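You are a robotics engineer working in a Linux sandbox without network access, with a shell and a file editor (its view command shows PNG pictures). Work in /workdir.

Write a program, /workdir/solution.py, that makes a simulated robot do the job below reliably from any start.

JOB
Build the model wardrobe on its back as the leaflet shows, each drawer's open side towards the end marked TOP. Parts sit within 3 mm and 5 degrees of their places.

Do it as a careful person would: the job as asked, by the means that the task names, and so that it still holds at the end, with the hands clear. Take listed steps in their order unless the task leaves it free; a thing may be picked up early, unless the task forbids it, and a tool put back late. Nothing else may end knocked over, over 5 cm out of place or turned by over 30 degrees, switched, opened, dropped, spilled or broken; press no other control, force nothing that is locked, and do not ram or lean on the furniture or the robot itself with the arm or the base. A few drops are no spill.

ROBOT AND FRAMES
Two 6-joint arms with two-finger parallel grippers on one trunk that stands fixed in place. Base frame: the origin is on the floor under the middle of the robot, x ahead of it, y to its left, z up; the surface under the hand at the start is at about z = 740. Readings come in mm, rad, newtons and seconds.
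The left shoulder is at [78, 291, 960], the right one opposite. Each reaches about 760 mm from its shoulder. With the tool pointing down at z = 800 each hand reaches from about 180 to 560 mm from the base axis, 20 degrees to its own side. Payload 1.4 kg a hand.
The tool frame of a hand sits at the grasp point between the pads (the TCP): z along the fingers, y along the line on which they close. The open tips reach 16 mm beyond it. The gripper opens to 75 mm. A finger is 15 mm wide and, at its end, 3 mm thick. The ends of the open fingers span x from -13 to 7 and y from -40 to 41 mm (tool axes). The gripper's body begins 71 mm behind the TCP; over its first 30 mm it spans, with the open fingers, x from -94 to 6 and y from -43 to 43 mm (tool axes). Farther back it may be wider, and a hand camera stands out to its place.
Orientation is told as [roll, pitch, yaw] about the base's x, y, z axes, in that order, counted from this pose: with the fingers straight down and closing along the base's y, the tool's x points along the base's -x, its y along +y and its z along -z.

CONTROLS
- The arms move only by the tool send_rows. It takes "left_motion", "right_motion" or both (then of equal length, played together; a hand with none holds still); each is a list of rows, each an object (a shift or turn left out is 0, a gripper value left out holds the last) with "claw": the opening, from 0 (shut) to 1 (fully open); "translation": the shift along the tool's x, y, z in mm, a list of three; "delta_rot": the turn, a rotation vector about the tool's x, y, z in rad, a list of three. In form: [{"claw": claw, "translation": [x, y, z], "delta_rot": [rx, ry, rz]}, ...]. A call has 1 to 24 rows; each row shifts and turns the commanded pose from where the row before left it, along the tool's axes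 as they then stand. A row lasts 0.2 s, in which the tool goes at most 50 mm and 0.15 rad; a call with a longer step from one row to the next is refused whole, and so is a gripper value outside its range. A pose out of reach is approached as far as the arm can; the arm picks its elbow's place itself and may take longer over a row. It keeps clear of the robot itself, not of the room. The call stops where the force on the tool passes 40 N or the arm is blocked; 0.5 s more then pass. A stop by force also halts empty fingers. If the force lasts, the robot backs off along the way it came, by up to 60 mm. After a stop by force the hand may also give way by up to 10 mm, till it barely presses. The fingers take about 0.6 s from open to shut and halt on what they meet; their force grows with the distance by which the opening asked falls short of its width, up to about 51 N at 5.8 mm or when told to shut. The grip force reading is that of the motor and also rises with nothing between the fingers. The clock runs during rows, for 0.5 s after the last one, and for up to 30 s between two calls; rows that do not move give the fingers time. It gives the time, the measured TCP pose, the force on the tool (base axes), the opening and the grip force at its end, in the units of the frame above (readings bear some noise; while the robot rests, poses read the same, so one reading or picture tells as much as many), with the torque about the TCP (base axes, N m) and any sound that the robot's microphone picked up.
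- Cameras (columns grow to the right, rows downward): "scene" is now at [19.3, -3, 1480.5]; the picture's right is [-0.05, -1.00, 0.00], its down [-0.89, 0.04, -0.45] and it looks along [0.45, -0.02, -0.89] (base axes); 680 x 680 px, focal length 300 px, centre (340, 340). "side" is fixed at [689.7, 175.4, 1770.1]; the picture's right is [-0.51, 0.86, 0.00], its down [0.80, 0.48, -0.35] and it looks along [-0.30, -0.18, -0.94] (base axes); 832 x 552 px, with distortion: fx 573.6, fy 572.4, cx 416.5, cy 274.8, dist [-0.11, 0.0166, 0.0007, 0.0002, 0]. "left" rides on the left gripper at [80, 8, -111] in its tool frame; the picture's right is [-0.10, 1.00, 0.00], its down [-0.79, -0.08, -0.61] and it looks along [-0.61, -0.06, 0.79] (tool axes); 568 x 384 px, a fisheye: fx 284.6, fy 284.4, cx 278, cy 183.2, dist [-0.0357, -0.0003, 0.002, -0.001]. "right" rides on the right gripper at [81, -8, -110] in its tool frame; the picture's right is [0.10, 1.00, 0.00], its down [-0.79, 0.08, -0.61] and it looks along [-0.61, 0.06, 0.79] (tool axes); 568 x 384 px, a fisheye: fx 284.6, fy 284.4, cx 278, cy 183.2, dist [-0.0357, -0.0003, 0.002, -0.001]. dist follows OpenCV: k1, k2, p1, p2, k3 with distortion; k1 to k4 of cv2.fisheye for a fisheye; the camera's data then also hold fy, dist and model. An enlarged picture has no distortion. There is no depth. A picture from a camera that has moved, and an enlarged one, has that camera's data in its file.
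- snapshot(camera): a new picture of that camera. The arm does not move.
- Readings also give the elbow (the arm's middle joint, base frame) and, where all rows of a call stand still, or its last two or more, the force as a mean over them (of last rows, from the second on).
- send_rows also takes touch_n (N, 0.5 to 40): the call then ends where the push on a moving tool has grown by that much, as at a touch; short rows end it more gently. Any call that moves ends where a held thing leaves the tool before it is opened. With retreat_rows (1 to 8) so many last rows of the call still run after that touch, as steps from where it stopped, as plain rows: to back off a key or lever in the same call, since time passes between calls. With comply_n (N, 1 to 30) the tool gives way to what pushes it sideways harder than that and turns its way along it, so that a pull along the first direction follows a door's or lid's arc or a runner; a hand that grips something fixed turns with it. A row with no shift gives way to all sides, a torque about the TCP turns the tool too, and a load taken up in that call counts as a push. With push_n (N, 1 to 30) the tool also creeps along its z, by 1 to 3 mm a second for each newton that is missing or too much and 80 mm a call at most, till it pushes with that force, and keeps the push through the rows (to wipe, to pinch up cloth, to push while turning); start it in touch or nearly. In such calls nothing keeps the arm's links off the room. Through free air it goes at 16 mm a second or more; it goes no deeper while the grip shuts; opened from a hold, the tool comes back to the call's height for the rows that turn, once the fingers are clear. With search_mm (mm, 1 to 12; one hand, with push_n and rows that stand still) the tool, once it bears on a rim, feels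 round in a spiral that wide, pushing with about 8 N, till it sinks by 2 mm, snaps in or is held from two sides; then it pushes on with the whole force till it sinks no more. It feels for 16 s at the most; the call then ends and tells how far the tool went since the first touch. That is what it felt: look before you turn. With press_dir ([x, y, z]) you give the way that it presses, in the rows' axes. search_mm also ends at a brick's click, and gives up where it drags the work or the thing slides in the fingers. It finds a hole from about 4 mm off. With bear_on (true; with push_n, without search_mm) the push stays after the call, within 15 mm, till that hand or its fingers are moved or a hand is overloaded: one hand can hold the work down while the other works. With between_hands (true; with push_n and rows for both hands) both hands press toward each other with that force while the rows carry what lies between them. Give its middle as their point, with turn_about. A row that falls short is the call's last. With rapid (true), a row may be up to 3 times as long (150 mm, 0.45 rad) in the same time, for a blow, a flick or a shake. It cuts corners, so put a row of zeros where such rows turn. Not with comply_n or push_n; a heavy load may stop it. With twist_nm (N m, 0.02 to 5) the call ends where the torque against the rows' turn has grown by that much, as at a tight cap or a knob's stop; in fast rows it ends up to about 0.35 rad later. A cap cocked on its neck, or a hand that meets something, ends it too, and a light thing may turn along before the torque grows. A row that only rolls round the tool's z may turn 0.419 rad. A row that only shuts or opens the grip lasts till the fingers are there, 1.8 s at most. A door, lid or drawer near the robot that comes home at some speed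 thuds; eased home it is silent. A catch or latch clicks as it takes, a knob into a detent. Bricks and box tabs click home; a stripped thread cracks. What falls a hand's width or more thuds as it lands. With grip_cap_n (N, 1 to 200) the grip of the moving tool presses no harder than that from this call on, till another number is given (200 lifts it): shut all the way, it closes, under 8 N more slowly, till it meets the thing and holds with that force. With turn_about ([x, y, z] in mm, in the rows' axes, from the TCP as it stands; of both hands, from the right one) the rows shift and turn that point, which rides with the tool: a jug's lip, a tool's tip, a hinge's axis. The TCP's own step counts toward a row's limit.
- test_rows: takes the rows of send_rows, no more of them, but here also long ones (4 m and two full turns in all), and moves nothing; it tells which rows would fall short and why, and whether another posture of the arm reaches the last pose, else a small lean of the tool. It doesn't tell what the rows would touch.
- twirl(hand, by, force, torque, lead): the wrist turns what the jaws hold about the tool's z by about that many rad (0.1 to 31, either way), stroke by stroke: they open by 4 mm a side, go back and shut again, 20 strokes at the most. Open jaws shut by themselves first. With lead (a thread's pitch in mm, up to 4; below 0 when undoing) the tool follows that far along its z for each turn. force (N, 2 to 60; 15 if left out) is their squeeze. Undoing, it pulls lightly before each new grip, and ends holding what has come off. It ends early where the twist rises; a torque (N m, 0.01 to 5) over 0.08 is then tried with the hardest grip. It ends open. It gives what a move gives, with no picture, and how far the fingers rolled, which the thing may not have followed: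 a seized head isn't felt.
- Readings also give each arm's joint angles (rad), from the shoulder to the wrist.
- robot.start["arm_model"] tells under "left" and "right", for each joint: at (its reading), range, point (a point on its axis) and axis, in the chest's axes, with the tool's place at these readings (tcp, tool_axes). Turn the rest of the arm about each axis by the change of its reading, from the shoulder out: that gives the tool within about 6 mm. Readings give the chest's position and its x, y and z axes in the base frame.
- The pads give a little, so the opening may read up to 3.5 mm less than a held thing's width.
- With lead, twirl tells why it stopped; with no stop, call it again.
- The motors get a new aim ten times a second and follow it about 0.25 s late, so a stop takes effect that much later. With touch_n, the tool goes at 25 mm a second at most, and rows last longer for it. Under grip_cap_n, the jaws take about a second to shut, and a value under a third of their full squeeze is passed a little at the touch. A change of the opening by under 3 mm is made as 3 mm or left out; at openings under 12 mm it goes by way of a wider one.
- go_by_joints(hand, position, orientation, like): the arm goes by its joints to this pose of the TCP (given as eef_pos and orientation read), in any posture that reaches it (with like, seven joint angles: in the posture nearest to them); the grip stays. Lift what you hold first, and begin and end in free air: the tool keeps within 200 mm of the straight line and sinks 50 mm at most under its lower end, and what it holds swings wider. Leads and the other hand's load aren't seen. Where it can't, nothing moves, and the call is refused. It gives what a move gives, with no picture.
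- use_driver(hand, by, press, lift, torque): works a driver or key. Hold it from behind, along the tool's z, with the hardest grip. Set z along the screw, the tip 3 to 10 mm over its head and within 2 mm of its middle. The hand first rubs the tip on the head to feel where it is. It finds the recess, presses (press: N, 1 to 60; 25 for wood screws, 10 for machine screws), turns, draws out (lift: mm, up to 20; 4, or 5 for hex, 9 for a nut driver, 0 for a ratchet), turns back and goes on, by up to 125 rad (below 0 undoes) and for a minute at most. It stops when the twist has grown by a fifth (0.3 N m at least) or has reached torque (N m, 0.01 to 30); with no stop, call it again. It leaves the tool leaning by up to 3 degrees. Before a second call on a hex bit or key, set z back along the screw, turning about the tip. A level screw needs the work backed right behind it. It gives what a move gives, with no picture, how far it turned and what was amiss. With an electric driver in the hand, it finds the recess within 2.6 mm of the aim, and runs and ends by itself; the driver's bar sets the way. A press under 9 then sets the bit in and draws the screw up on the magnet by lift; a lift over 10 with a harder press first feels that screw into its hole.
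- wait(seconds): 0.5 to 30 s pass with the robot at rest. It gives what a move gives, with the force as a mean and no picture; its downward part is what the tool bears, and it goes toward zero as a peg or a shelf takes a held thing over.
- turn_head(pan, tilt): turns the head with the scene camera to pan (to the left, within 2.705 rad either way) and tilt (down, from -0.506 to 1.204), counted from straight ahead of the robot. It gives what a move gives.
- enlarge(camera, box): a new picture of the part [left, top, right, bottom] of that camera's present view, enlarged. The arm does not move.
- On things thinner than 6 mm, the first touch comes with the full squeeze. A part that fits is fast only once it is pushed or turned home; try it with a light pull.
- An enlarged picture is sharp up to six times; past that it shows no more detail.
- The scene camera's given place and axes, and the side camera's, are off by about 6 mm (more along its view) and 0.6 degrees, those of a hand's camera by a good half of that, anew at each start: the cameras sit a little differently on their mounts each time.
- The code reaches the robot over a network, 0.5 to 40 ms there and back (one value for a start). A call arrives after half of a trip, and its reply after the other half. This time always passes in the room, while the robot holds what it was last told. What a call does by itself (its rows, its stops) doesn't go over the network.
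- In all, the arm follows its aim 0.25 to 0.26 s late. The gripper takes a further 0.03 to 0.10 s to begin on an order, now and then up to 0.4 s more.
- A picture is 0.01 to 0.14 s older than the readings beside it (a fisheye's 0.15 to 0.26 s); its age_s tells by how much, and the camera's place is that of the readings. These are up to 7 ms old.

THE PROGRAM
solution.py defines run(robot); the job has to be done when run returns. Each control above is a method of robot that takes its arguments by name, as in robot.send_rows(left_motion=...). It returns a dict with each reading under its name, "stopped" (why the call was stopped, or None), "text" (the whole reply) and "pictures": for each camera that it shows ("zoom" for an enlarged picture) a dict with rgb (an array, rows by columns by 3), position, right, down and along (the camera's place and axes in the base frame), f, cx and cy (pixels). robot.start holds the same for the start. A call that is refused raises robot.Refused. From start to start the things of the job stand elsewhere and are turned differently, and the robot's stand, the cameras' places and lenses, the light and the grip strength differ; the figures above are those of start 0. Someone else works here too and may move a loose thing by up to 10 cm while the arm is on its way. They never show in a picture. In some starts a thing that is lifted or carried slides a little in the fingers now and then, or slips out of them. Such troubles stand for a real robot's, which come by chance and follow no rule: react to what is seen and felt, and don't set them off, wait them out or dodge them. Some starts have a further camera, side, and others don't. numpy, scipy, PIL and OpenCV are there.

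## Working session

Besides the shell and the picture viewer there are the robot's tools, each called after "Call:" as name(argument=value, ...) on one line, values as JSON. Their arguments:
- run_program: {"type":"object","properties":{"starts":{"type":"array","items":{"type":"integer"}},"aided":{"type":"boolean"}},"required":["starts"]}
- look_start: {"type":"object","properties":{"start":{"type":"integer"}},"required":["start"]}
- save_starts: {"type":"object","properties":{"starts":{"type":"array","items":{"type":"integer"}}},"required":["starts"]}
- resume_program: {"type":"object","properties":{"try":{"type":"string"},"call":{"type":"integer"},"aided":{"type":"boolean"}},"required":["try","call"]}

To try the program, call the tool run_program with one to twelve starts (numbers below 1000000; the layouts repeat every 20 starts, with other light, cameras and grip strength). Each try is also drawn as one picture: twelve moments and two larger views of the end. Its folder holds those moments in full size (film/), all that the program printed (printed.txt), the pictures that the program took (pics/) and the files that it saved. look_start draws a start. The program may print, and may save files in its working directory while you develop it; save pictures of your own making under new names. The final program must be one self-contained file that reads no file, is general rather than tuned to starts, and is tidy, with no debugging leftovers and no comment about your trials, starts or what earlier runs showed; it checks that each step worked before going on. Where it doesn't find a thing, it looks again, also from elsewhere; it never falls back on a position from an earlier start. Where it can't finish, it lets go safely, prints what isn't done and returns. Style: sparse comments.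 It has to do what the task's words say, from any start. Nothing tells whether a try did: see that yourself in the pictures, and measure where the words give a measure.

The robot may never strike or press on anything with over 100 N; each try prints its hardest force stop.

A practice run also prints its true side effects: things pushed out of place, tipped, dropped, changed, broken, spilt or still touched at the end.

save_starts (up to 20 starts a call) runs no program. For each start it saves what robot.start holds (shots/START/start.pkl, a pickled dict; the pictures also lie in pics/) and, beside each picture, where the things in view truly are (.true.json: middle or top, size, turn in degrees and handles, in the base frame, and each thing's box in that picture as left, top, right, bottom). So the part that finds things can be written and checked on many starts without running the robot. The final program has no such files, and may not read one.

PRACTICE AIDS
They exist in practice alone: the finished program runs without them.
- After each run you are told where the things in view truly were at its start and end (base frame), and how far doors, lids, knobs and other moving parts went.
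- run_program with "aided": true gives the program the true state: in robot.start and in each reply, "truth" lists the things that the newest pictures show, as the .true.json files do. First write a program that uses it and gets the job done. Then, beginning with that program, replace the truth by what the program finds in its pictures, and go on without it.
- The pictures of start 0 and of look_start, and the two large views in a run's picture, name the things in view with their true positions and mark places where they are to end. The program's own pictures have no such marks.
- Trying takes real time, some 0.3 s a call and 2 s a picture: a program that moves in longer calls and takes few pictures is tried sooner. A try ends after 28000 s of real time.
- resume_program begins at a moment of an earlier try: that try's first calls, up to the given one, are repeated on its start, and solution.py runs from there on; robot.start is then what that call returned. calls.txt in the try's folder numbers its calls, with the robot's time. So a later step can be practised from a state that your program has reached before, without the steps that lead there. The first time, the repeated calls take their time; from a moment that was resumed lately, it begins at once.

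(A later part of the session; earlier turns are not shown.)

```bash
cd /workdir && cat src/f_bench.py src/g_plan.py
```

```text
# ---------------------------------------------------------------- the bench as the cameras see it

REGION = (170, 790, -620, 520)
FIXED = sigma((0.2, 0.2, 0.05), (0.01, 0.01, 0.05))
LYING = sigma((1.5, 1.5, 0.1), (0.02, 0.02, 0.6))
RACKED_PLAY = sigma((2, 0.4, 0.2), (1, 0.1, 0.2))
SEATED_PLAY = sigma((0.6, 0.4, 0.2), (0.8, 0.1, 0.25))
GRIPPED = sigma((0.4, 0.12, 0.4), (0.12, 0.3, 0.12))
JUST_GRIPPED = sigma((2.5, 1, 2.5), (0.6, 1.5, 0.6))


class Part(Frame):
    """A body with the pose that it is expected near, and how far it may stray from that."""

    def __init__(self, name, local, parent=None):
        super().__init__(local, parent, SHAPES[name], name)
        self.length, self.width, self.height = self.shape.hull[1] - self.shape.hull[0]
        self.seat, self.play, self.place = None, LYING, None
        self.facing_known = name != "drawer"

    def expected(self):
        if self.play is GRIPPED or self.play is JUST_GRIPPED:
            return self.local
        if self.seat is not None:
            return self.seat
        return flat(*self.local[:2, 3], self.level, heading(self.local))

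    def lay(self, parent, level):
        self.hang_on(parent)
        self.seat, self.play, self.level = None, LYING, level
        return self

    def corners(self):
        return apply(self.world, list(itertools.product(*self.shape.hull.T)))


class Bench:
    def __init__(self, robot):
        self.robot, self.rng = robot, np.random.default_rng(0)
        self.arms = [Arm(robot, side) for side in ("left", "right")]
        self.head = Frame(np.eye(4))
        self.eye = Frame(np.eye(4), self.head)
        self.plinth = Frame(np.eye(4), shape=PLINTH)
        self.parts, self.back = [], None

    def bodies(self):
        return self.parts + [self.plinth] + [b for arm in self.arms for b in [arm.hand] + arm.links]

    def obstacles(self, *but):
        return [b for b in self.parts + [self.plinth] if b not in but]

    def face_table(self):
        self.robot.turn_head(pan=0.0, tilt=1.08)
        picture = self.robot.snapshot(camera="scene")["pictures"]["scene"]
        self.head.local = camera_pose(picture)
        self.whole = View(picture, self.eye)

    def overhead(self, points):
        """An enlarged picture from the head that shows the points."""
        uv = self.whole.project(points)
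        side = int(np.clip(np.ptp(uv, axis=0).max() + 10, 114, 680))
        left, top = np.clip((uv.min(0) + uv.max(0) - side) / 2, 0, 680 - side).astype(int).tolist()
        picture = self.robot.enlarge(camera="scene", box=[left, top, left + side, top + side])["pictures"]["zoom"]
        self.head.local = camera_pose(picture)
        return View(picture, self.eye)

    def tiles(self):
        ys = np.linspace(REGION[2], REGION[3], 4)
        return [self.overhead(np.array(list(itertools.product(xs, (y0 - 15, y1 + 15), (TABLE, TABLE + 70)))))
                for xs in ((REGION[0], 560), (440, REGION[1])) for y0, y1 in zip(ys, ys[1:])]

    def in_view(self, views):
        def shows(view, part):
            uv = view.project(part.corners())
            return (uv.max(0) > 0).all() and (uv.min(0) < view.size).all()
        return [p for p in self.parts if any(shows(v, p) for v in views)]

    def adjust(self, views, loose=None, **options):
        """Fit all that the views show; loose widens the play of what may have moved."""
        wanted = self.in_view(views)
        spread = {p: p.play for p in wanted} | (loose or {})
        prior = {p: p.expected() for p in spread if isinstance(p, Part)}
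        return Fit(views, wanted, self.bodies(), spread, prior, **options)

    def hunt(self, views, frame, spread, reach=30):
        """Search for one frame by the edges that move with it."""
        wanted = [p for p in self.in_view(views) if any((frame in p.chain()) != (frame in v.frame.chain()) for v in views)]
        search(views, wanted, self.bodies(), {frame: spread}, self.rng, reach)

    def observe(self, arm, points, loose=None, learn=False):
        """Look with the head and the hand, and bring the hand and all that is in view up to date."""
        loose = loose or {}
        top, own = self.overhead(points), arm.view()
        doubt = np.repeat(np.linalg.norm(arm.drift.predict(arm.read)[1].reshape(2, 3), axis=1) / 1.4, 3)
        before = {f: f.local for f in self.parts + [arm.hand]}
        best = None
        for effort in range(int(learn or bool(loose)), 4):
            for frame, T in before.items():
                frame.local = T
            if effort > 1 and self.back in self.in_view([top]):
                self.hunt([top], self.back, sigma((4, 4, 0.01), (0.01, 0.01, 1.5)))
            if effort > 1 or doubt[0] > 3:
                self.hunt([own.halved()], arm.hand, np.maximum(doubt * 0.7, sigma(3, 1) * (effort - 1)), 45)
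            if effort > 0:
                self.hunt([own], arm.hand, sigma(1.8, 0.5))
                for part in set(loose) | ({arm.held} - {None} if effort > 1 else set()):
                    self.hunt([top, own], part, loose.get(part, JUST_GRIPPED) * max(effort - 1, 1))
            play = {arm.held: JUST_GRIPPED} if arm.held and effort > 1 else {}
            fit = self.adjust([top, own], play | loose | {arm.hand: sigma(3, 1)})
            shares = [fit.support(view=top)[0], fit.support(view=own)[0]] + [fit.support(p)[0] for p in [arm.held] if p]
            if best is None or sum(shares) > best[0] + 0.02:
                best = sum(shares), fit, {f: f.local for f in before}
            if min(shares) > 0.72:
                break
        _, fit, poses = best
        for frame, T in poses.items():
            frame.local = T
        share, found = fit.support(view=own)
        sure = share > 0.55 and found > 60
        dev.observed(self, arm, fit, top, own, effort, before)  # dev
        if not sure:
            arm.hand.local = before[arm.hand]
            raise Trouble("the hand camera's picture doesn't match the bench")
        arm.sighted(learn)
        return fit

    def calibrate(self, arm):
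        """Find where the camera sits on the hand, by the open fingers in its picture."""
        tips, mount = Frame(np.eye(4), arm.hand, FINGERTIPS), arm.eye.local
        view = arm.view()
        search([view], [tips], [tips], {arm.eye: sigma(2.5, 0.3)}, self.rng)
        fit = Fit([view], [tips], [tips], {arm.eye: sigma(3, 0.35)}, {arm.eye: mount})
        arm.calibrated = fit.support()[0] > 0.6
        dev.log("mount", arm.side, fit.support(), offset(mount, arm.eye.local))  # dev
        if not arm.calibrated:
            arm.eye.local = mount

    def tint(self, views, part, points):
        """How yellow the part looks at some points of its own."""
        points, values = apply(part.world, points), []
        for view in views:
            uv = view.project(points)
            uv = uv[view.inside(uv) & ~hidden(view.frame.world[:3, 3], points, self.bodies())]
            _, green, blue = view.picture["rgb"][tuple(uv.round().astype(int).T[::-1])].astype(float).T
            values.extend((green - blue) / (green + blue + 1))
        return np.median(values) if values else np.nan

    def has_handle(self, views, part):
        """Whether a brass handle stands where the model has it."""
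        top = part.height - 14
        y, reach = (-17.5, 22) if part.name == "door" else (0, 13)
        xs = np.linspace(-reach, reach, 7)
        handle = [(x, y + dy, part.height) for x in xs for dy in (-1.5, 1.5)]
        face = [(x * 2.4, dy, top) for x in xs[[0, 1, 5, 6]] for dy in (-10, 0, 10)]
        return self.tint(views, part, handle) > self.tint(views, part, face) + 0.06

    def discover(self, views, root, yaws, cell, tries=3, region=REGION):
        """Put root where the views show it with all that hangs on it; tells whether they do."""
        group = [p for p in self.parts if root in p.chain()]
        others = [b for b in self.bodies() if b not in group]
        kept, best = root.local, None
        tall = root.name.endswith("rack")
        for T in Survey(views, region, others, cell).spot(root, group[tall:], tries, yaws):
            root.local = T
            spread = {root: sigma((3, 3, 0.3 if self.back else 4), (0.3, 0.3, 1.5))}
            search(views, group, self.bodies(), spread, self.rng, 14)
            share, found = Fit(views, group, self.bodies(), spread).support()
            if root.name in HANDLED and not self.has_handle(views, root):
                continue
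            if share > 0.55 and found > 25 and (best is None or share > best[0]):
                best = share, root.local
        root.local = best[1] if best else kept
        dev.log("discover", root.name, best and best[0], root.local[:3, 3], heading(root.local) / DEG)  # dev
        return best is not None

    def add(self, views, name, yaws, cell, tries=3):
        root = Part(name, flat(0, 0, TABLE)).lay(None, TABLE)
        group = [root] + [Part(kind, flat(*at), root) for kind, *at in RACKED.get(name, [])]
        for part in group[1:]:
            part.seat, part.play = part.local, RACKED_PLAY
        self.parts += group
        if self.discover(views, root, yaws, cell, tries):
            return root
        del self.parts[-len(group):]

    def take_stock(self):
        """Find every part that is not yet known; tells which are still missing."""
        views, turn, missing = self.tiles(), (-np.pi, np.pi), []

        def need(name, count, *how):
            lacking = count - sum(p.name == name for p in self.parts)
            found = [self.add(views, name, *how) for _ in range(lacking)]
            missing.extend([name] * found.count(None))
            return found

        need("left rack", 1, (-0.4, 0.4), 4)
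        need("right rack", 1, (-0.4, 0.4), 4)
        for back in need("back", 1, turn, 3):
            if back:
                self.back = back
                roots = {p: sigma((20, 20, 0.01), (0.002, 0.002, 5)) for p in self.parts if p.parent is None}
                self.adjust(views, roots | {self.eye: sigma(6, 0.6)})
        need("stand", 1, (-0.5, 0.5), 2)
        need("door", 2, turn, 3, 8)
        for drawer in need("drawer", 3, (0, np.pi), 2, 6):
            if drawer:
                self.tell_facing(views, drawer)
        self.adjust(views)
        for part in self.parts:
            if part.name in RACKED:
                part.local, part.play = part.expected(), FIXED
        return missing

    def tell_facing(self, views, drawer):
        """Settle which side of a drawer is open, if one of its sides shows well enough."""
        start, counts = drawer.local, []
        for turn in (0, np.pi):
            drawer.local = start @ flat(0, 0, 0, turn)
            share, found = Fit(views, [drawer], self.bodies(), {drawer: sigma(0.3, 0.3)}).support()
            counts.append((found / max(share, 0.01), found, drawer.local))
        shut, shown = sorted(counts, key=lambda c: c[0])
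        more = shown[0] - shut[0]
        share = (shown[1] - shut[1]) / max(more, 1)
        dev.log("facing", more, share)  # dev
        if more >= 20 and not 0.3 < share < 0.55:
            drawer.local, drawer.facing_known = (shown if share > 0.4 else shut)[2], True
        else:
            drawer.local = start


# ---------------------------------------------------------------- grips and routes

CRUISE = TABLE + 106
Grip = collections.namedtuple("Grip", "arm tool width cost")


def opening(width):
    return round(min(width + 19, OPEN))


def parting(width):
    return round(min(width + 11, OPEN))


@functools.cache
def holds(name):
    """Tool poses in a part's frame by which it can be held, each with the width gripped and a cost."""
    length, width, height = np.diff(SHAPES[name].hull, axis=0)[0]
    if name == "drawer":
        ways = [((0, 0, height - 11.5), turn, 31.8 if turn else 7.5, 3.0 * turn) for turn in (0, 1)]
    elif name == "door":
        ways = [((0, -17.45, height - 11.5), 0, 7.5, 0.0)]
    else:
        tip = -3 if name == "rail" else height - (28 if height > 60 else 24)
        ways = [((u, 0, tip), 0, width, abs(u) / 18) for u in (0, -10, 10, -25, 25, -45, 45) if abs(u) < length / 4]
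    found = []
    for (point, turn, across, cost), flip, lean in itertools.product(ways, (0, 2), range(-60, 61, 10)):
        tool = pose(r=(0, 0, (turn + flip) * ACROSS)) @ pose(r=(0, lean * DEG, 0)) @ DOWN
        tips = apply(tool, [(-4.5, 0, 16), (7, 0, 16), (-1, 0, 9)])
        tool[:3, 3] = point - np.r_[tips[2, :2], tips[:2, 2].min()]
        found.append((tool, across, cost + (lean / 14) ** 2))
    return found


def lifted(tool, lowest):
    """The tool raised until what lies lowest below it is at cruising height."""
    return shifted(tool, UP * max(CRUISE - lowest, 0))


def strain(arm, *tools):
    """A cost for coming near the joints' limits."""
    room = min(arm.linkage.room(T) for T in tools)
    return np.inf if room < 0.1 else 12 * max(0.35 - room, 0)


def strain_at(grip, where):
    tool = where @ grip.tool
    return strain(grip.arm, tool, lifted(tool, where[2, 3]))


def sweep(arm, A, B, early=0.0):
    """Poses from A to B that swing the wrist round the shoulder and turn the tool about the vertical."""
    link = arm.linkage
    a, b = link.angles(A), link.angles(B)
    D = B[:3, :3] @ A[:3, :3].T
    guess = b[0] + b[5] - a[0] - a[5]
    turn = guess + wrap(np.arctan2(D[1, 0] - D[0, 1], D[0, 0] + D[1, 1]) - guess)
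    ends = [apply(T, link.wrist) - link.base for T in (A, B)]
    polar = np.array([(np.hypot(x, y), np.arctan2(y, x), z) for x, y, z in ends])
    count = int(max(np.linalg.norm(ends[1] - ends[0]) / 28, abs(turn) / 0.09, np.linalg.norm(rotvec(D)) / 0.09)) + 2
    path = []
    for s in ease(count):
        t = s + early * s * (1 - s)
        T = flat(0, 0, 0, turn * t) @ blend(A, flat(0, 0, 0, -turn) @ B, t)
        radius, swing, z = polar[0] + s * (polar[1] - polar[0])
        T[:3, 3] = link.base + [radius * np.cos(swing), radius * np.sin(swing), z] - T[:3, :3] @ link.wrist
        path.append(T)
    return path


def straight(A, B, pace=22.0):
    return [blend(A, B, s) for s in ease(int(np.linalg.norm(offset(A, B)[:3]) / pace) + 1)]


class Planner:
    def __init__(self, bench):
        self.bench = bench

    def room_for(self, grip, part, where, gap):
        """How clear the open hand is of everything when it holds the part at where."""
        points, margins = hand_skin(gap)
        points = apply(where @ grip.tool, points)
        ghost = Frame(where, shape=part.shape)
        free = clearance(points, margins, self.bench.obstacles(part), 6)
        return min(free, 4 + clearance(points, margins - 3, [ghost]), (points[:, 2] - margins).min() - TABLE + 4)

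    def grips(self, part, places, gap_for, among=None):
        """The grips that work at one of the places, cheapest first, each with its best place."""
        among = among or [Grip(arm, *hold) for arm in self.bench.arms for hold in holds(part.name)]
        rated = [(grip.cost + strain_at(grip, where), k, j) for k, grip in enumerate(among) for j, where in enumerate(places)]
        found = []
        for cost, k, j in sorted(r for r in rated if r[0] < np.inf):
            grip = among[k]
            if sum(g.arm is grip.arm and g.tool[:3, 1] @ grip.tool[:3, 1] > 0.9 for g, _ in found) < 8:
                room = self.room_for(grip, part, places[j], gap_for(grip.width))
                if room > 1:
                    found.append((grip._replace(cost=cost + (6 - room) / 2), places[j]))
        return sorted(found, key=lambda f: f[0].cost)

    def goals(self, part, place):
        where = self.bench.back.world @ place
        return [where] + [where @ flat(0, 0, 0, np.pi)] * (part.name in REVERSIBLE)

    def direct(self, part, place):
        """The cheapest grip that takes the part from where it is to its place."""
        goals, best = self.goals(part, place), None
        every = [Grip(arm, *hold) for arm in self.bench.arms for hold in holds(part.name)]
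        rated = [(g.cost + strain_at(g, part.world) + strain_at(g, goal), k, j)
                 for k, g in enumerate(every) for j, goal in enumerate(goals)]
        for cost, k, j in sorted(rated):
            if cost >= (best.cost if best else np.inf):
                break
            grip = every[k]
            room = min(self.room_for(grip, part, part.world, opening(grip.width)),
                       self.room_for(grip, part, goals[j], parting(grip.width)))
            if room > 1 and (best is None or cost + (6 - room) / 2 < best.cost):
                best = grip._replace(cost=cost + (6 - room) / 2)
        return best

    def rests(self, part):
        """Free spots where the part can stand while the grip on it is changed."""
        bench, yaws = self.bench, np.arange(0, 360, 15) * DEG
        if part.name in HANDLED:
            spots = [flat(x, y, TABLE, a) for x in (255, 295, 380, 460) for y in range(-470, 471, 45) for a in yaws[::2]]
        else:
            spots = [bench.back.world @ flat(x, y, DECK, a) for x in (-40, 0, 40) for y in (-40, 10, 50) for a in yaws]
        return [T for T in spots if part.name in HANDLED or self.stands_firm(part, T)]

    def stands_firm(self, part, where):
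        ends = apply(inv(self.bench.back.world) @ where, [(s * part.length / 2, 0, 0) for s in (-0.6, 0.6)])
        return np.abs(ends[:, :2]).max() < 98 and np.abs(ends[:, 1] - DIVIDER_Y).min() > 12

    def via_rest(self, part, place, firsts):
        """The cheapest of the first grips with a spot from which a second grip reaches the place."""
        seconds = [g for g, _ in self.grips(part, self.goals(part, place), parting)]
        if not firsts or not seconds:
            return None
        options = []
        for spot in self.rests(part):
            pair = [min((g.cost + strain_at(g, spot), k) for k, g in enumerate(few(gs))) for gs in (firsts, seconds)]
            options.append((pair[0][0] + pair[1][0], few(firsts)[pair[0][1]], few(seconds)[pair[1][1]], spot))
        others = self.bench.obstacles(part, *[self.bench.back] * (part.name not in HANDLED))
        shell, best = skin([part.shape.hull], 12), None
        for cost, first, second, spot in sorted(options, key=lambda o: o[0]):
            if cost >= (best[0] if best else np.inf):
                break
            space = clearance(apply(spot, shell), np.zeros(len(shell)), others, 30)
            if space > 10 and min(self.room_for(g, part, spot, opening(g.width)) for g in (first, second)) > 3:
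                cost += (30 - space) / 10
                best = min(best or (np.inf,), (cost, first, spot), key=lambda o: o[0])
        return best

    def first_grip(self, part, place):
        direct = self.direct(part, place)
        if direct and direct.cost < 9:
            return direct
        staged = self.via_rest(part, place, [g for g, _ in self.grips(part, [part.world], opening)])
        if staged and (not direct or staged[0] + 5 < direct.cost):
            return staged[1]._replace(cost=staged[0] + 5)
        return direct

    def route(self, arm, goal, gap):
        """A path up, across and down that keeps the hand and its load clear."""
        start, part = arm.hand.local, arm.held
        points, margins = hand_skin(gap)
        if part:
            shell = apply(part.local, skin([part.shape.hull], 15))
            points, margins = np.r_[points, shell], np.r_[margins, np.full(len(shell), 9.0)]
        others, best = self.bench.obstacles(part), None
        ends = [lifted(T, apply(T, points)[:, 2].min()) for T in (start, goal)]
        for rise, early in itertools.product(((0, 0), (70, 0), (0, 70), (70, 70)), (0, -1, 1)):
            A, B = (shifted(T, UP * h) for T, h in zip(ends, rise))
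            across = sweep(arm, A, B, early)
            reach = min(arm.linkage.room(T) for T in [A] + across)
            free = min(clearance(apply(T, points), margins, others, 3) for T in across[:-1])
            worth = min(free, 100 * reach + 5)
            if best is None or worth > best[0]:
                best = worth, [start] + straight(start, A) + across + straight(B, goal)
            if worth >= 3:
                break
        if best[0] < -6:
            raise Trouble("there is no clear way for the hand")
        return best[1]


def few(grips):
    """The three cheapest grips of each hand and way round."""
    kept = []
    for grip in grips:
        if sum(g.arm is grip.arm and g.tool[:3, 1] @ grip.tool[:3, 1] > 0.9 for g in kept) < 3:
            kept.append(grip)
    return kept
```

```bash
cd /workdir && cat src/h_job.py dev/devtools.py dev/lib.py dev/mont.py
```

```text
# ---------------------------------------------------------------- the job

class Mouth:
    """The opening that a part goes into, seen from the end that goes in first.

    Its x runs from that end to the other, and its z is nought at the opening's edge.
    """

    def __init__(self, bench, part, place, end):
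        self.bench, self.part, self.length = bench, part, part.length
        self.corner = flat(end * part.length / 2, 0, 0, np.pi * (end > 0))
        self.depth = (DECK if part.name.endswith("side") else RIM) - place[2, 3]
        self.local = shifted(place, UP * self.depth) @ self.corner
        seated = [p for p in bench.parts if p.place is not None and p.name.endswith(("side", "floor", "roof", "divider"))]
        self.walls = []
        for x in (0, part.length):
            point = apply(self.local, (x, 0, -1))
            near = [p for p in seated if box_distance(apply(inv(p.place), [point]), p.shape.hull[None])[0] < 1.5]
            self.walls.append(near[0] if near and not part.name.endswith("side") else None)

    def frame(self):
        return self.bench.back.world @ self.local

    def strays(self):
        """How far each end of the opening lies from its drawn place."""
        out = np.zeros((2, 3))
        for k, wall in enumerate(self.walls):
            if wall:
                point = (k * self.length, 0, 0)
                out[k] = apply(inv(self.local) @ wall.local @ inv(wall.place) @ self.local, point) - point
        return out * [1, self.part.name not in HANDLED, 0]

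    def ends(self):
        """Where the two lower ends of the part are, each from its end of the opening."""
        T = inv(self.frame()) @ self.part.world @ self.corner
        return apply(T, [(0, 0, 0), (self.length, 0, 0)]) - [(0, 0, 0), (self.length, 0, 0)] - self.strays()

    def pose(self, inset, first, second, aside=(0.0, 0.0)):
        """The part's pose with its ends at these heights."""
        a, b = self.strays()[:, 1] + aside
        turn = pose(r=(0, 0, (b - a) / self.length)) @ pose(r=(0, np.arcsin((first - second) / self.length), 0))
        return self.frame() @ pose((inset, a, first)) @ turn @ inv(self.corner)


class Job:
    def __init__(self, robot):
        self.robot, self.bench = robot, Bench(robot)
        self.planner = Planner(self.bench)
        self.active, self.done = None, 0

    # ---- moving about

    def park(self, arm):
        y = 520 if arm.side == "left" else -560
        arm.follow(self.planner.route(arm, flat(250, y, 1000) @ DOWN, round(arm.gap)))
        self.active = None

    def travel(self, arm, goal, gap=None):
        if self.active not in (None, arm):
            self.park(self.active)
        self.active = arm
        if gap is not None and abs(gap - arm.gap) > 2:
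            arm.grip(gap)
        arm.follow(self.planner.route(arm, goal, round(arm.gap)))
        self.check_hold(arm)

    def check_hold(self, arm):
        if arm.held and arm.gap < max(arm.held_width - 4.5, 1.0):
            raise Trouble(f"the {arm.held.name} slipped from the fingers")

    def look_at_build(self, arm, loose=None, learn=False):
        points = apply(self.bench.back.world, list(itertools.product((-128, 128), (-115, 115), (10, 80))))
        return self.bench.observe(arm, points, loose, learn)

    def look_at(self, arm, part, loose=None, learn=False):
        return self.bench.observe(arm, part.corners(), loose, learn)

    def warm_up(self, arm):
        """Calibrate the hand and its camera over the back panel."""
        x, y = self.bench.back.world[:2, 3]
        side = 1 if arm.side == "left" else -1
        for dy, z, yaw in ((60, 170, 0), (30, 130, -50), (90, 140, 25)):
            self.travel(arm, flat(min(x, 390), y + side * dy, TABLE + z, side * yaw * DEG) @ DOWN, OPEN)
            if not arm.calibrated:
                self.bench.calibrate(arm)
            self.look_at_build(arm, learn=True)

    def draw_near(self):
        """Hook a groove with the shut fingers and pull the back panel within easy reach."""
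        bench, back = self.bench, self.bench.back
        racks = [p.world[1, 3] for p in bench.parts if p.name.endswith("rack")]
        goal = np.array([348.0, np.mean(racks), TABLE])
        for _ in range(4):
            pull = goal - back.world[:3, 3]
            dev.log("pull", pull, heading(back.world) / DEG)  # dev
            if pull[0] > -14:
                return
            hooks = [back.world @ flat(0, 0, 0, k * ACROSS) @ flat(-(SIDE_Y if k % 2 else END_X), 0, BED + 17.5) for k in range(4)]
            hook = min(hooks, key=lambda T: T[0, 3])
            arm = self.active or bench.arms[0]
            hook = inv(back.world) @ hook @ flat(0, 0, 0, -ACROSS if arm.side == "left" else ACROSS) @ DOWN
            self.travel(arm, shifted(back.world @ hook, UP * 40), 0)
            for height in (12, 10, 0):
                self.look_at_build(arm, learn=True)
                arm.line(shifted(back.world @ hook, UP * height), 6)
            self.look_at_build(arm)
            dev.log("hook", offset(back.world @ hook, arm.hand.local))  # dev
            start, kept = arm.hand.local, back.local
            arm.line(shifted(back.world @ hook, pull * (1 + 10 / np.linalg.norm(pull))), 5)
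            dev.log("pulled", arm.force, offset(start, arm.hand.local), offset(arm.read, arm.command))  # dev
            back.local = shifted(kept, (arm.hand.local[:3, 3] - start[:3, 3]) * [1, 1, 0])
            arm.relax()
            arm.line(shifted(arm.hand.local, UP * 45))
            self.find_build()

    def find_build(self):
        bench, back = self.bench, self.bench.back
        views = [bench.overhead(apply(back.world, list(itertools.product((-150, 150), (-140, 140), (0, 80)))))]
        for spread in (3, 10):
            bench.hunt(views, back, sigma((spread, spread, 0.01), (0.01, 0.01, spread / 3)), 45)
            fit = bench.adjust(views, {back: sigma((10, 10, 0.05), (0.02, 0.02, 3))})
            if fit.support(back)[0] > 0.75:
                return
        if self.active and not self.active.held:
            self.park(self.active)
        if not bench.discover(bench.tiles(), back, (-np.pi, np.pi), 3):
            raise Trouble("the back panel is not to be seen")

    # ---- picking up and setting down

    def pick(self, part, grip):
        arm, bench = grip.arm, self.bench
        if not arm.drift.marks:
            self.warm_up(arm)
        planned = part.world
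        rise = part.world[2, 3] + part.height - (part.world @ grip.tool)[2, 3] + 16
        self.travel(arm, shifted(part.world @ grip.tool, UP * (rise + 35)), opening(grip.width))
        loose = {part: sigma((4, 4, 0.1), (0.02, 0.02, 2))} if part.play is LYING else None
        for height in (rise + 8, 0, 0, 0, 0):
            fit = self.look_at(arm, part, loose, learn=height > 0)
            loose = None
            miss = offset(arm.hand.local, part.world @ grip.tool)
            dev.log("pick", part.name, height, fit.support(part), miss * [1, 1, 1, 57, 57, 57])  # dev
            if fit.support(part)[0] < 0.5 or np.linalg.norm(offset(planned, part.world)[:3]) > 20:
                raise Trouble(f"the {part.name} is not where it was")
            if np.abs(miss / sigma((2, 2, 1.5), 1)).max() < 1:
                break
            arm.line(shifted(part.world @ grip.tool, UP * height), 8, persist=abs(miss[2]) < 5)
        arm.relax()
        arm.grip(0)
        dev.log("gripped", arm.gap)  # dev
        if not grip.width - 4.5 < arm.gap < grip.width + 2:
            raise Trouble(f"the fingers missed the {part.name}")
        level = part.world[2, 3]
        part.hang_on(arm.hand)
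        part.local = centred(part.local, grip.tool)
        part.play, part.seat, part.place = GRIPPED, None, None
        arm.held, arm.held_width = part, grip.width
        arm.line(shifted(arm.hand.local, UP * 20), 5)
        arm.line(shifted(arm.hand.local, UP * max(CRUISE - 15 - part.world[2, 3], 5)))
        self.check_hold(arm)
        fit = self.look_at(arm, part, {part: JUST_GRIPPED}, learn=True)
        dev.log("lifted", fit.support(part), twist(part.local @ grip.tool) * [1, 1, 1, 57, 57, 57])  # dev
        if fit.support(part)[0] < 0.5:
            raise Trouble(f"the {part.name} is not seen in the hand")

    def bring(self, arm, where, pace=4.0, persist=True):
        arm.line(where @ inv(arm.held.local), pace, persist)
        self.check_hold(arm)

    def let_go(self, arm):
        part = arm.held
        arm.relax()
        part.hang_on(None)
        arm.held = None
        arm.grip(parting(arm.held_width))
        top = part.corners()[:, 2].max()
        arm.line(shifted(arm.hand.local, UP * (top + 16 + 22 - arm.hand.local[2, 3])), 8)

    def set_down(self, arm, spot):
        part = arm.held
        self.travel(arm, shifted(spot, UP * 25) @ inv(part.local))
        self.look_at(arm, part, learn=True)
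        for height in (4, -2, -2, -2.5, -3):
            self.bring(arm, shifted(spot, UP * height), 4, persist=height < 0)
            self.look_at(arm, part)
            miss = twist(inv(spot) @ part.world)
            dev.log("set down", height, miss * [1, 1, 1, 57, 57, 57])  # dev
            if miss[2] < 0.7 and np.abs(miss[3:5]).max() < 1.5 * DEG:
                break
        self.let_go(arm)
        part.lay(None, spot[2, 3])
        part.local = part.expected()

    # ---- putting in

    def gate(self, arm, mouth, above, below, watch, passed):
        """Line the watched ends up at above, then go to below, until the part has passed."""
        for attempt in range(10):
            for _ in range(4):
                self.bring(arm, mouth.pose(*above))
                self.look_at_build(arm)
                ends = mouth.ends()
                dev.log("above", above, ends.ravel(), arm.force)  # dev
                if np.abs(ends[watch, 1]).max(initial=0) < 0.45 + 0.05 * attempt:
                    break
            for push in range(2):
                self.bring(arm, mouth.pose(*below), 2)
                self.look_at_build(arm)
                ends = mouth.ends()
                dev.log("below", below, ends.ravel(), arm.force)  # dev
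                if passed(ends):
                    return
        raise Trouble(f"the {mouth.part.name} doesn't go in")

    def insert(self, arm, place):
        part, bench = arm.held, self.bench
        mouths = [Mouth(bench, part, place, end) for end in (-1, 1)]
        mouth = min(mouths, key=lambda m: self.awkwardness(arm, m))
        grooved = part.name.endswith("side")
        inset = 4 if grooved or part.name in HANDLED else 5.5
        self.travel(arm, mouth.pose(inset, 22, 30) @ inv(part.local))
        self.look_at_build(arm, {part: JUST_GRIPPED}, learn=True)
        dev.log("hover", mouth.ends().ravel())  # dev
        floor = -mouth.depth
        if grooved:
            self.gate(arm, mouth, (inset, 2, 8), (inset, -3.5, 3), [0], lambda e: e[0, 2] < -1.5)
            self.gate(arm, mouth, (-1, -3.5, 2), (-0.5, floor - 1, floor - 1), [1], lambda e: e[:, 2].max() < floor + 1)
        else:
            self.bring(arm, mouth.pose(inset, 5, 14), 5, False)
            self.look_at_build(arm)
            self.gate(arm, mouth, (inset, -5, 5), (-1.5, -5, 5), [0], lambda e: e[0, 0] < 1.2 and e[0, 2] < -1.5)
            self.gate(arm, mouth, (-1.5, -5, 2), (-1, -7, -4), [1], lambda e: e[:, 2].max() < -1.5)
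            for height in np.arange(floor + 9, -10, 20)[::-1]:
                self.bring(arm, mouth.pose(0, height, height), 5, False)
                self.look_at_build(arm)
                dev.log("down", height, mouth.ends().ravel(), arm.force)  # dev
            self.gate(arm, mouth, (0, floor + 8, floor + 8), (0, floor - 2, floor - 2), [], lambda e: e[:, 2].max() < floor + 1)
        self.let_go(arm)
        part.hang_on(bench.back)
        part.seat = part.place = place
        part.play = SEATED_PLAY

    def awkwardness(self, arm, mouth):
        tool = mouth.pose(5, 20, 30) @ inv(arm.held.local)
        lean = np.arccos(-tool[2, 2])
        return strain(arm, tool) + lean

    def check_seated(self, arm, part):
        fit = self.look_at_build(arm, {part: sigma((1.5, 1, 2), (2, 1, 0.5))}, learn=True)
        miss = twist(inv(part.place) @ part.local)
        dev.log("SEATED", part.name, fit.support(part), miss * [1, 1, 1, 57, 57, 57])  # dev
        return fit.support(part)[0] > 0.5 and np.abs(miss / sigma(2, 3)).max() < 1

    def fit_in(self, name, place):
        planner, bench = self.planner, self.bench
        for _ in range(3):
            plans = [(p, planner.first_grip(p, place)) for p in bench.parts if p.name == name and p.place is None]
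            part, grip = min(((p, g) for p, g in plans if g), key=lambda o: o[1].cost)
            dev.log("PLAN", name, grip.arm.side, grip.cost, grip.tool[:3, 3], grip.tool[:3, 2], grip.tool[:3, 1])  # dev
            self.pick(part, grip)
            dev.checkpoint(self, "picked " + name)  # dev
            arm = grip.arm
            now = Grip(arm, inv(part.local), grip.width, 0.0)
            fitting = planner.grips(part, planner.goals(part, place), parting, [now])
            if fitting:
                self.insert(arm, inv(bench.back.world) @ fitting[0][1])
                return self.check_seated(arm, part)
            self.set_down(arm, planner.via_rest(part, place, [now])[2])

    def prepare(self):
        bench = self.bench
        for arm in bench.arms:
            self.park(arm)
        bench.face_table()
        missing = bench.take_stock()
        dev.log("missing", missing)  # dev
        self.warm_up(bench.arms[0])
        self.draw_near()

    def build(self):
        while self.done < dev.opts.get("upto", len(STEPS)):
            dev.checkpoint(self, STEPS[self.done][0])  # dev
            self.fit_in(*STEPS[self.done])
            self.done += 1
        self.park(self.active)


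def centred(held, tool):
    """A part's pose in the hand once the shut fingers have squared it up between them."""
    miss = twist(held @ tool) * [1, 0, 1, 0, 1, 0]
    return pose(miss[:3], miss[3:]) @ inv(tool)


def run(robot):
    job = Job(robot)
    job.prepare()
    job.build()


import os, pickle, time
np.set_printoptions(suppress=True, precision=2, linewidth=220, legacy="1.25")
class Dev:
    def __init__(s): s.f=None; s.n=0; s.t0=time.time(); s.calls=0; s.save=True; s.opts={}
    def log(s,*a):
        if s.f is None: s.f=open('log.txt','a',buffering=1)
        print('%4d %4.0f %3.0f'%(s.calls,time.time()-s.t0,time.process_time()),*[round(float(x),2) if isinstance(x,(float,np.floating)) else np.round(x,2) if isinstance(x,tuple) else x for x in a],file=s.f)
    def draw(s,view,fit):
        im=view.picture['rgb'][:,:,::-1].copy()
        for p in fit.probes:
            if p.view is view:
                shift=p.linearise([])[0]; miss,worth=p.match(shift,1.0)
                for uv,m,w in zip(p.uv+shift[:,None]*p.normal,miss,worth):
                    cv2.circle(im,tuple(np.round(uv*16).astype(int)),14,(0,255,0) if abs(m)<1 and w>0.1 else (0,0,255),-1,cv2.LINE_AA,4)
        return cv2.resize(im,(680,680))
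    def observed(s,bench,arm,fit,top,own,effort,before):
        d=offset(before[arm.hand],arm.hand.local)*[1,1,1,57.3,57.3,57.3]
        s.log('   obs e%d top %.2f own %.2f/%d'%(effort,fit.support(view=top)[0],*fit.support(view=own)),'held %.2f/%d'%fit.support(arm.held) if arm.held else '','dh',d.round(1),(twist(inv(before[arm.held])@arm.held.local)*[1,1,1,57.3,57.3,57.3]).round(1) if arm.held else '')
        if s.save: cv2.imwrite('o%04d.jpg'%s.calls,np.hstack([s.draw(top,fit),s.draw(own,fit)]),[cv2.IMWRITE_JPEG_QUALITY,80])
    def checkpoint(s,job,tag):
        class P(pickle.Pickler):
            def persistent_id(_,o):
                if isinstance(o,Counted): return 'robot'
                for k in('FIXED','LYING','RACKED_PLAY','SEATED_PLAY','GRIPPED','JUST_GRIPPED'):
                    if o is globals().get(k): return k
                if isinstance(o,Shape):
                    for k,v in SHAPES.items():
                        if v is o: return 'S'+k
                if isinstance(o,type) and globals().get(o.__name__) is o and o.__module__==Dev.__module__: return o.__name__
        with open('ck%04d.pkl'%s.calls,'wb') as f: P(f).dump(job)
        s.log('CHECKPOINT',tag)
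    def load(s,path,robot):
        class U(pickle.Unpickler):
            def persistent_load(_,k): return robot if k=='robot' else globals()[k] if k in globals() else SHAPES[k[1:]]
        return U(open(path,'rb')).load()
dev=Dev()
class Counted:
    def __init__(s,robot): s._r=robot; s.start=robot.start; s.Refused=robot.Refused
    def __getattr__(s,k):
        f=getattr(s._r,k)
        def call(**kw):
            dev.calls+=1; r=f(**kw); s.last=r
            if r.get('stopped'): dev.log('STOPPED',r['stopped'])
            snd=[l for l in r.get('text','').split('\n') if 'sound' in l.lower() or 'hear' in l.lower()]
            if snd: dev.log('SOUND',snd)
            return r
        return call
_run=run
def run(robot):
    import traceback,json
    robot=Counted(robot); cfg=json.load(open('/workdir/dev/cfg.json')); dev.opts=cfg
    try:
        if cfg.get('resume') and robot.start['time']>1:
            dev.calls=int(cfg['resume'][-8:-4]); job=dev.load(cfg['resume'],robot); job.build()
        else: _run(robot)
    except BaseException as e:
        dev.log(traceback.format_exc()); print('CRASH',repr(e)[:300])
import json,glob,sys,pickle,time
import numpy as np,cv2
np.set_printoptions(suppress=True,precision=2,linewidth=200)
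for _f in sorted(glob.glob('/workdir/src/*.py')): exec(compile(open(_f).read(),_f,'exec'))
def loadpic(f):
    c=json.load(open(f.replace('.png','.json'))); c['rgb']=cv2.imread(f)[:,:,::-1].copy()
    for k in('position','right','down','along'): c[k]=np.array(c[k])
    return c
def overlay(view,wanted,bodies,scale=1):
    im=cv2.resize(np.clip(view.rgb,0,255).astype(np.uint8)[:,:,::-1],None,fx=scale,fy=scale,interpolation=cv2.INTER_CUBIC).copy()
    p=Probes(view,wanted,bodies,4)
    if len(p.local):
        miss,worth=p.match(np.zeros(len(p.local)),1.0)
        for uv,m,w in zip(p.uv,miss,worth):
            c=(0,255,0) if abs(m)<1 and w>0.1 else (0,0,255)
            cv2.circle(im,tuple(np.round(((uv+0.5)*scale-0.5)*16).astype(int)),16,c,-1,cv2.LINE_AA,4)
    return im
def montage(ims,cols,path,size=None):
    size=size or max(max(i.shape[:2]) for i in ims); rows=-(-len(ims)//cols)
    W=np.zeros((rows*size,cols*size,3),np.uint8)
    for i,im in enumerate(ims):
        k=size/max(im.shape[:2]); im=cv2.resize(im,None,fx=k,fy=k,interpolation=cv2.INTER_AREA)
        W[(i//cols)*size:(i//cols)*size+im.shape[0],(i%cols)*size:(i%cols)*size+im.shape[1]]=im
    cv2.imwrite(path,W)
def plot(series,path,cols=2,w=700,h=220):
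    """series: list of (title,[y or (x,y) arrays])"""
    rows=-(-len(series)//cols); W=np.full((rows*h,cols*w,3),255,np.uint8); C=[(200,0,0),(0,150,0),(0,0,220),(0,140,200),(150,0,150),(100,100,100)]
    for i,(title,ys) in enumerate(series):
        ys=[(np.array(y[0],float),np.array(y[1],float)) if isinstance(y,tuple) else (np.arange(len(y)),np.array(y,float)) for y in ys]
        x0,x1=min(np.nanmin(x) for x,y in ys),max(np.nanmax(x) for x,y in ys); y0,y1=min(np.nanmin(y) for x,y in ys),max(np.nanmax(y) for x,y in ys)
        ox,oy=(i%cols)*w,(i//cols)*h
        cv2.rectangle(W,(ox+50,oy+18),(ox+w-8,oy+h-16),(180,180,180))
        for k,(x,y) in enumerate(ys):
            ok=np.isfinite(y); P=np.c_[ox+50+(x[ok]-x0)/(x1-x0+1e-9)*(w-58),oy+h-16-(y[ok]-y0)/(y1-y0+1e-9)*(h-34)].astype(np.int32)
            cv2.polylines(W,[P],False,C[k%6],1,cv2.LINE_AA)
            for p in P: cv2.circle(W,tuple(p),2,C[k%6],-1)
        for t,p in((title,(ox+55,oy+13)),(f'{y1:.3g}',(ox+2,oy+26)),(f'{y0:.3g}',(ox+2,oy+h-16)),(f'{x0:.3g}',(ox+50,oy+h-3)),(f'{x1:.3g}',(ox+w-45,oy+h-3))): cv2.putText(W,t,p,0,0.42,(0,0,0),1,cv2.LINE_AA)
    cv2.imwrite(path,W)
import sys
from PIL import Image, ImageDraw
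out,cols,size=sys.argv[1],int(sys.argv[2]),int(sys.argv[3]); fs=sys.argv[4:]
rows=(len(fs)+cols-1)//cols
W=Image.new('RGB',(cols*size,rows*size))
for i,f in enumerate(fs):
    im=Image.open(f).convert('RGB'); k=size/max(im.size); im=im.resize((int(im.width*k),int(im.height*k)),Image.LANCZOS)
    ImageDraw.Draw(im).text((3,3),f.split('/')[-1],fill=(255,255,0)); W.paste(im,((i%cols)*size,(i//cols)*size))
W.save(out)
```

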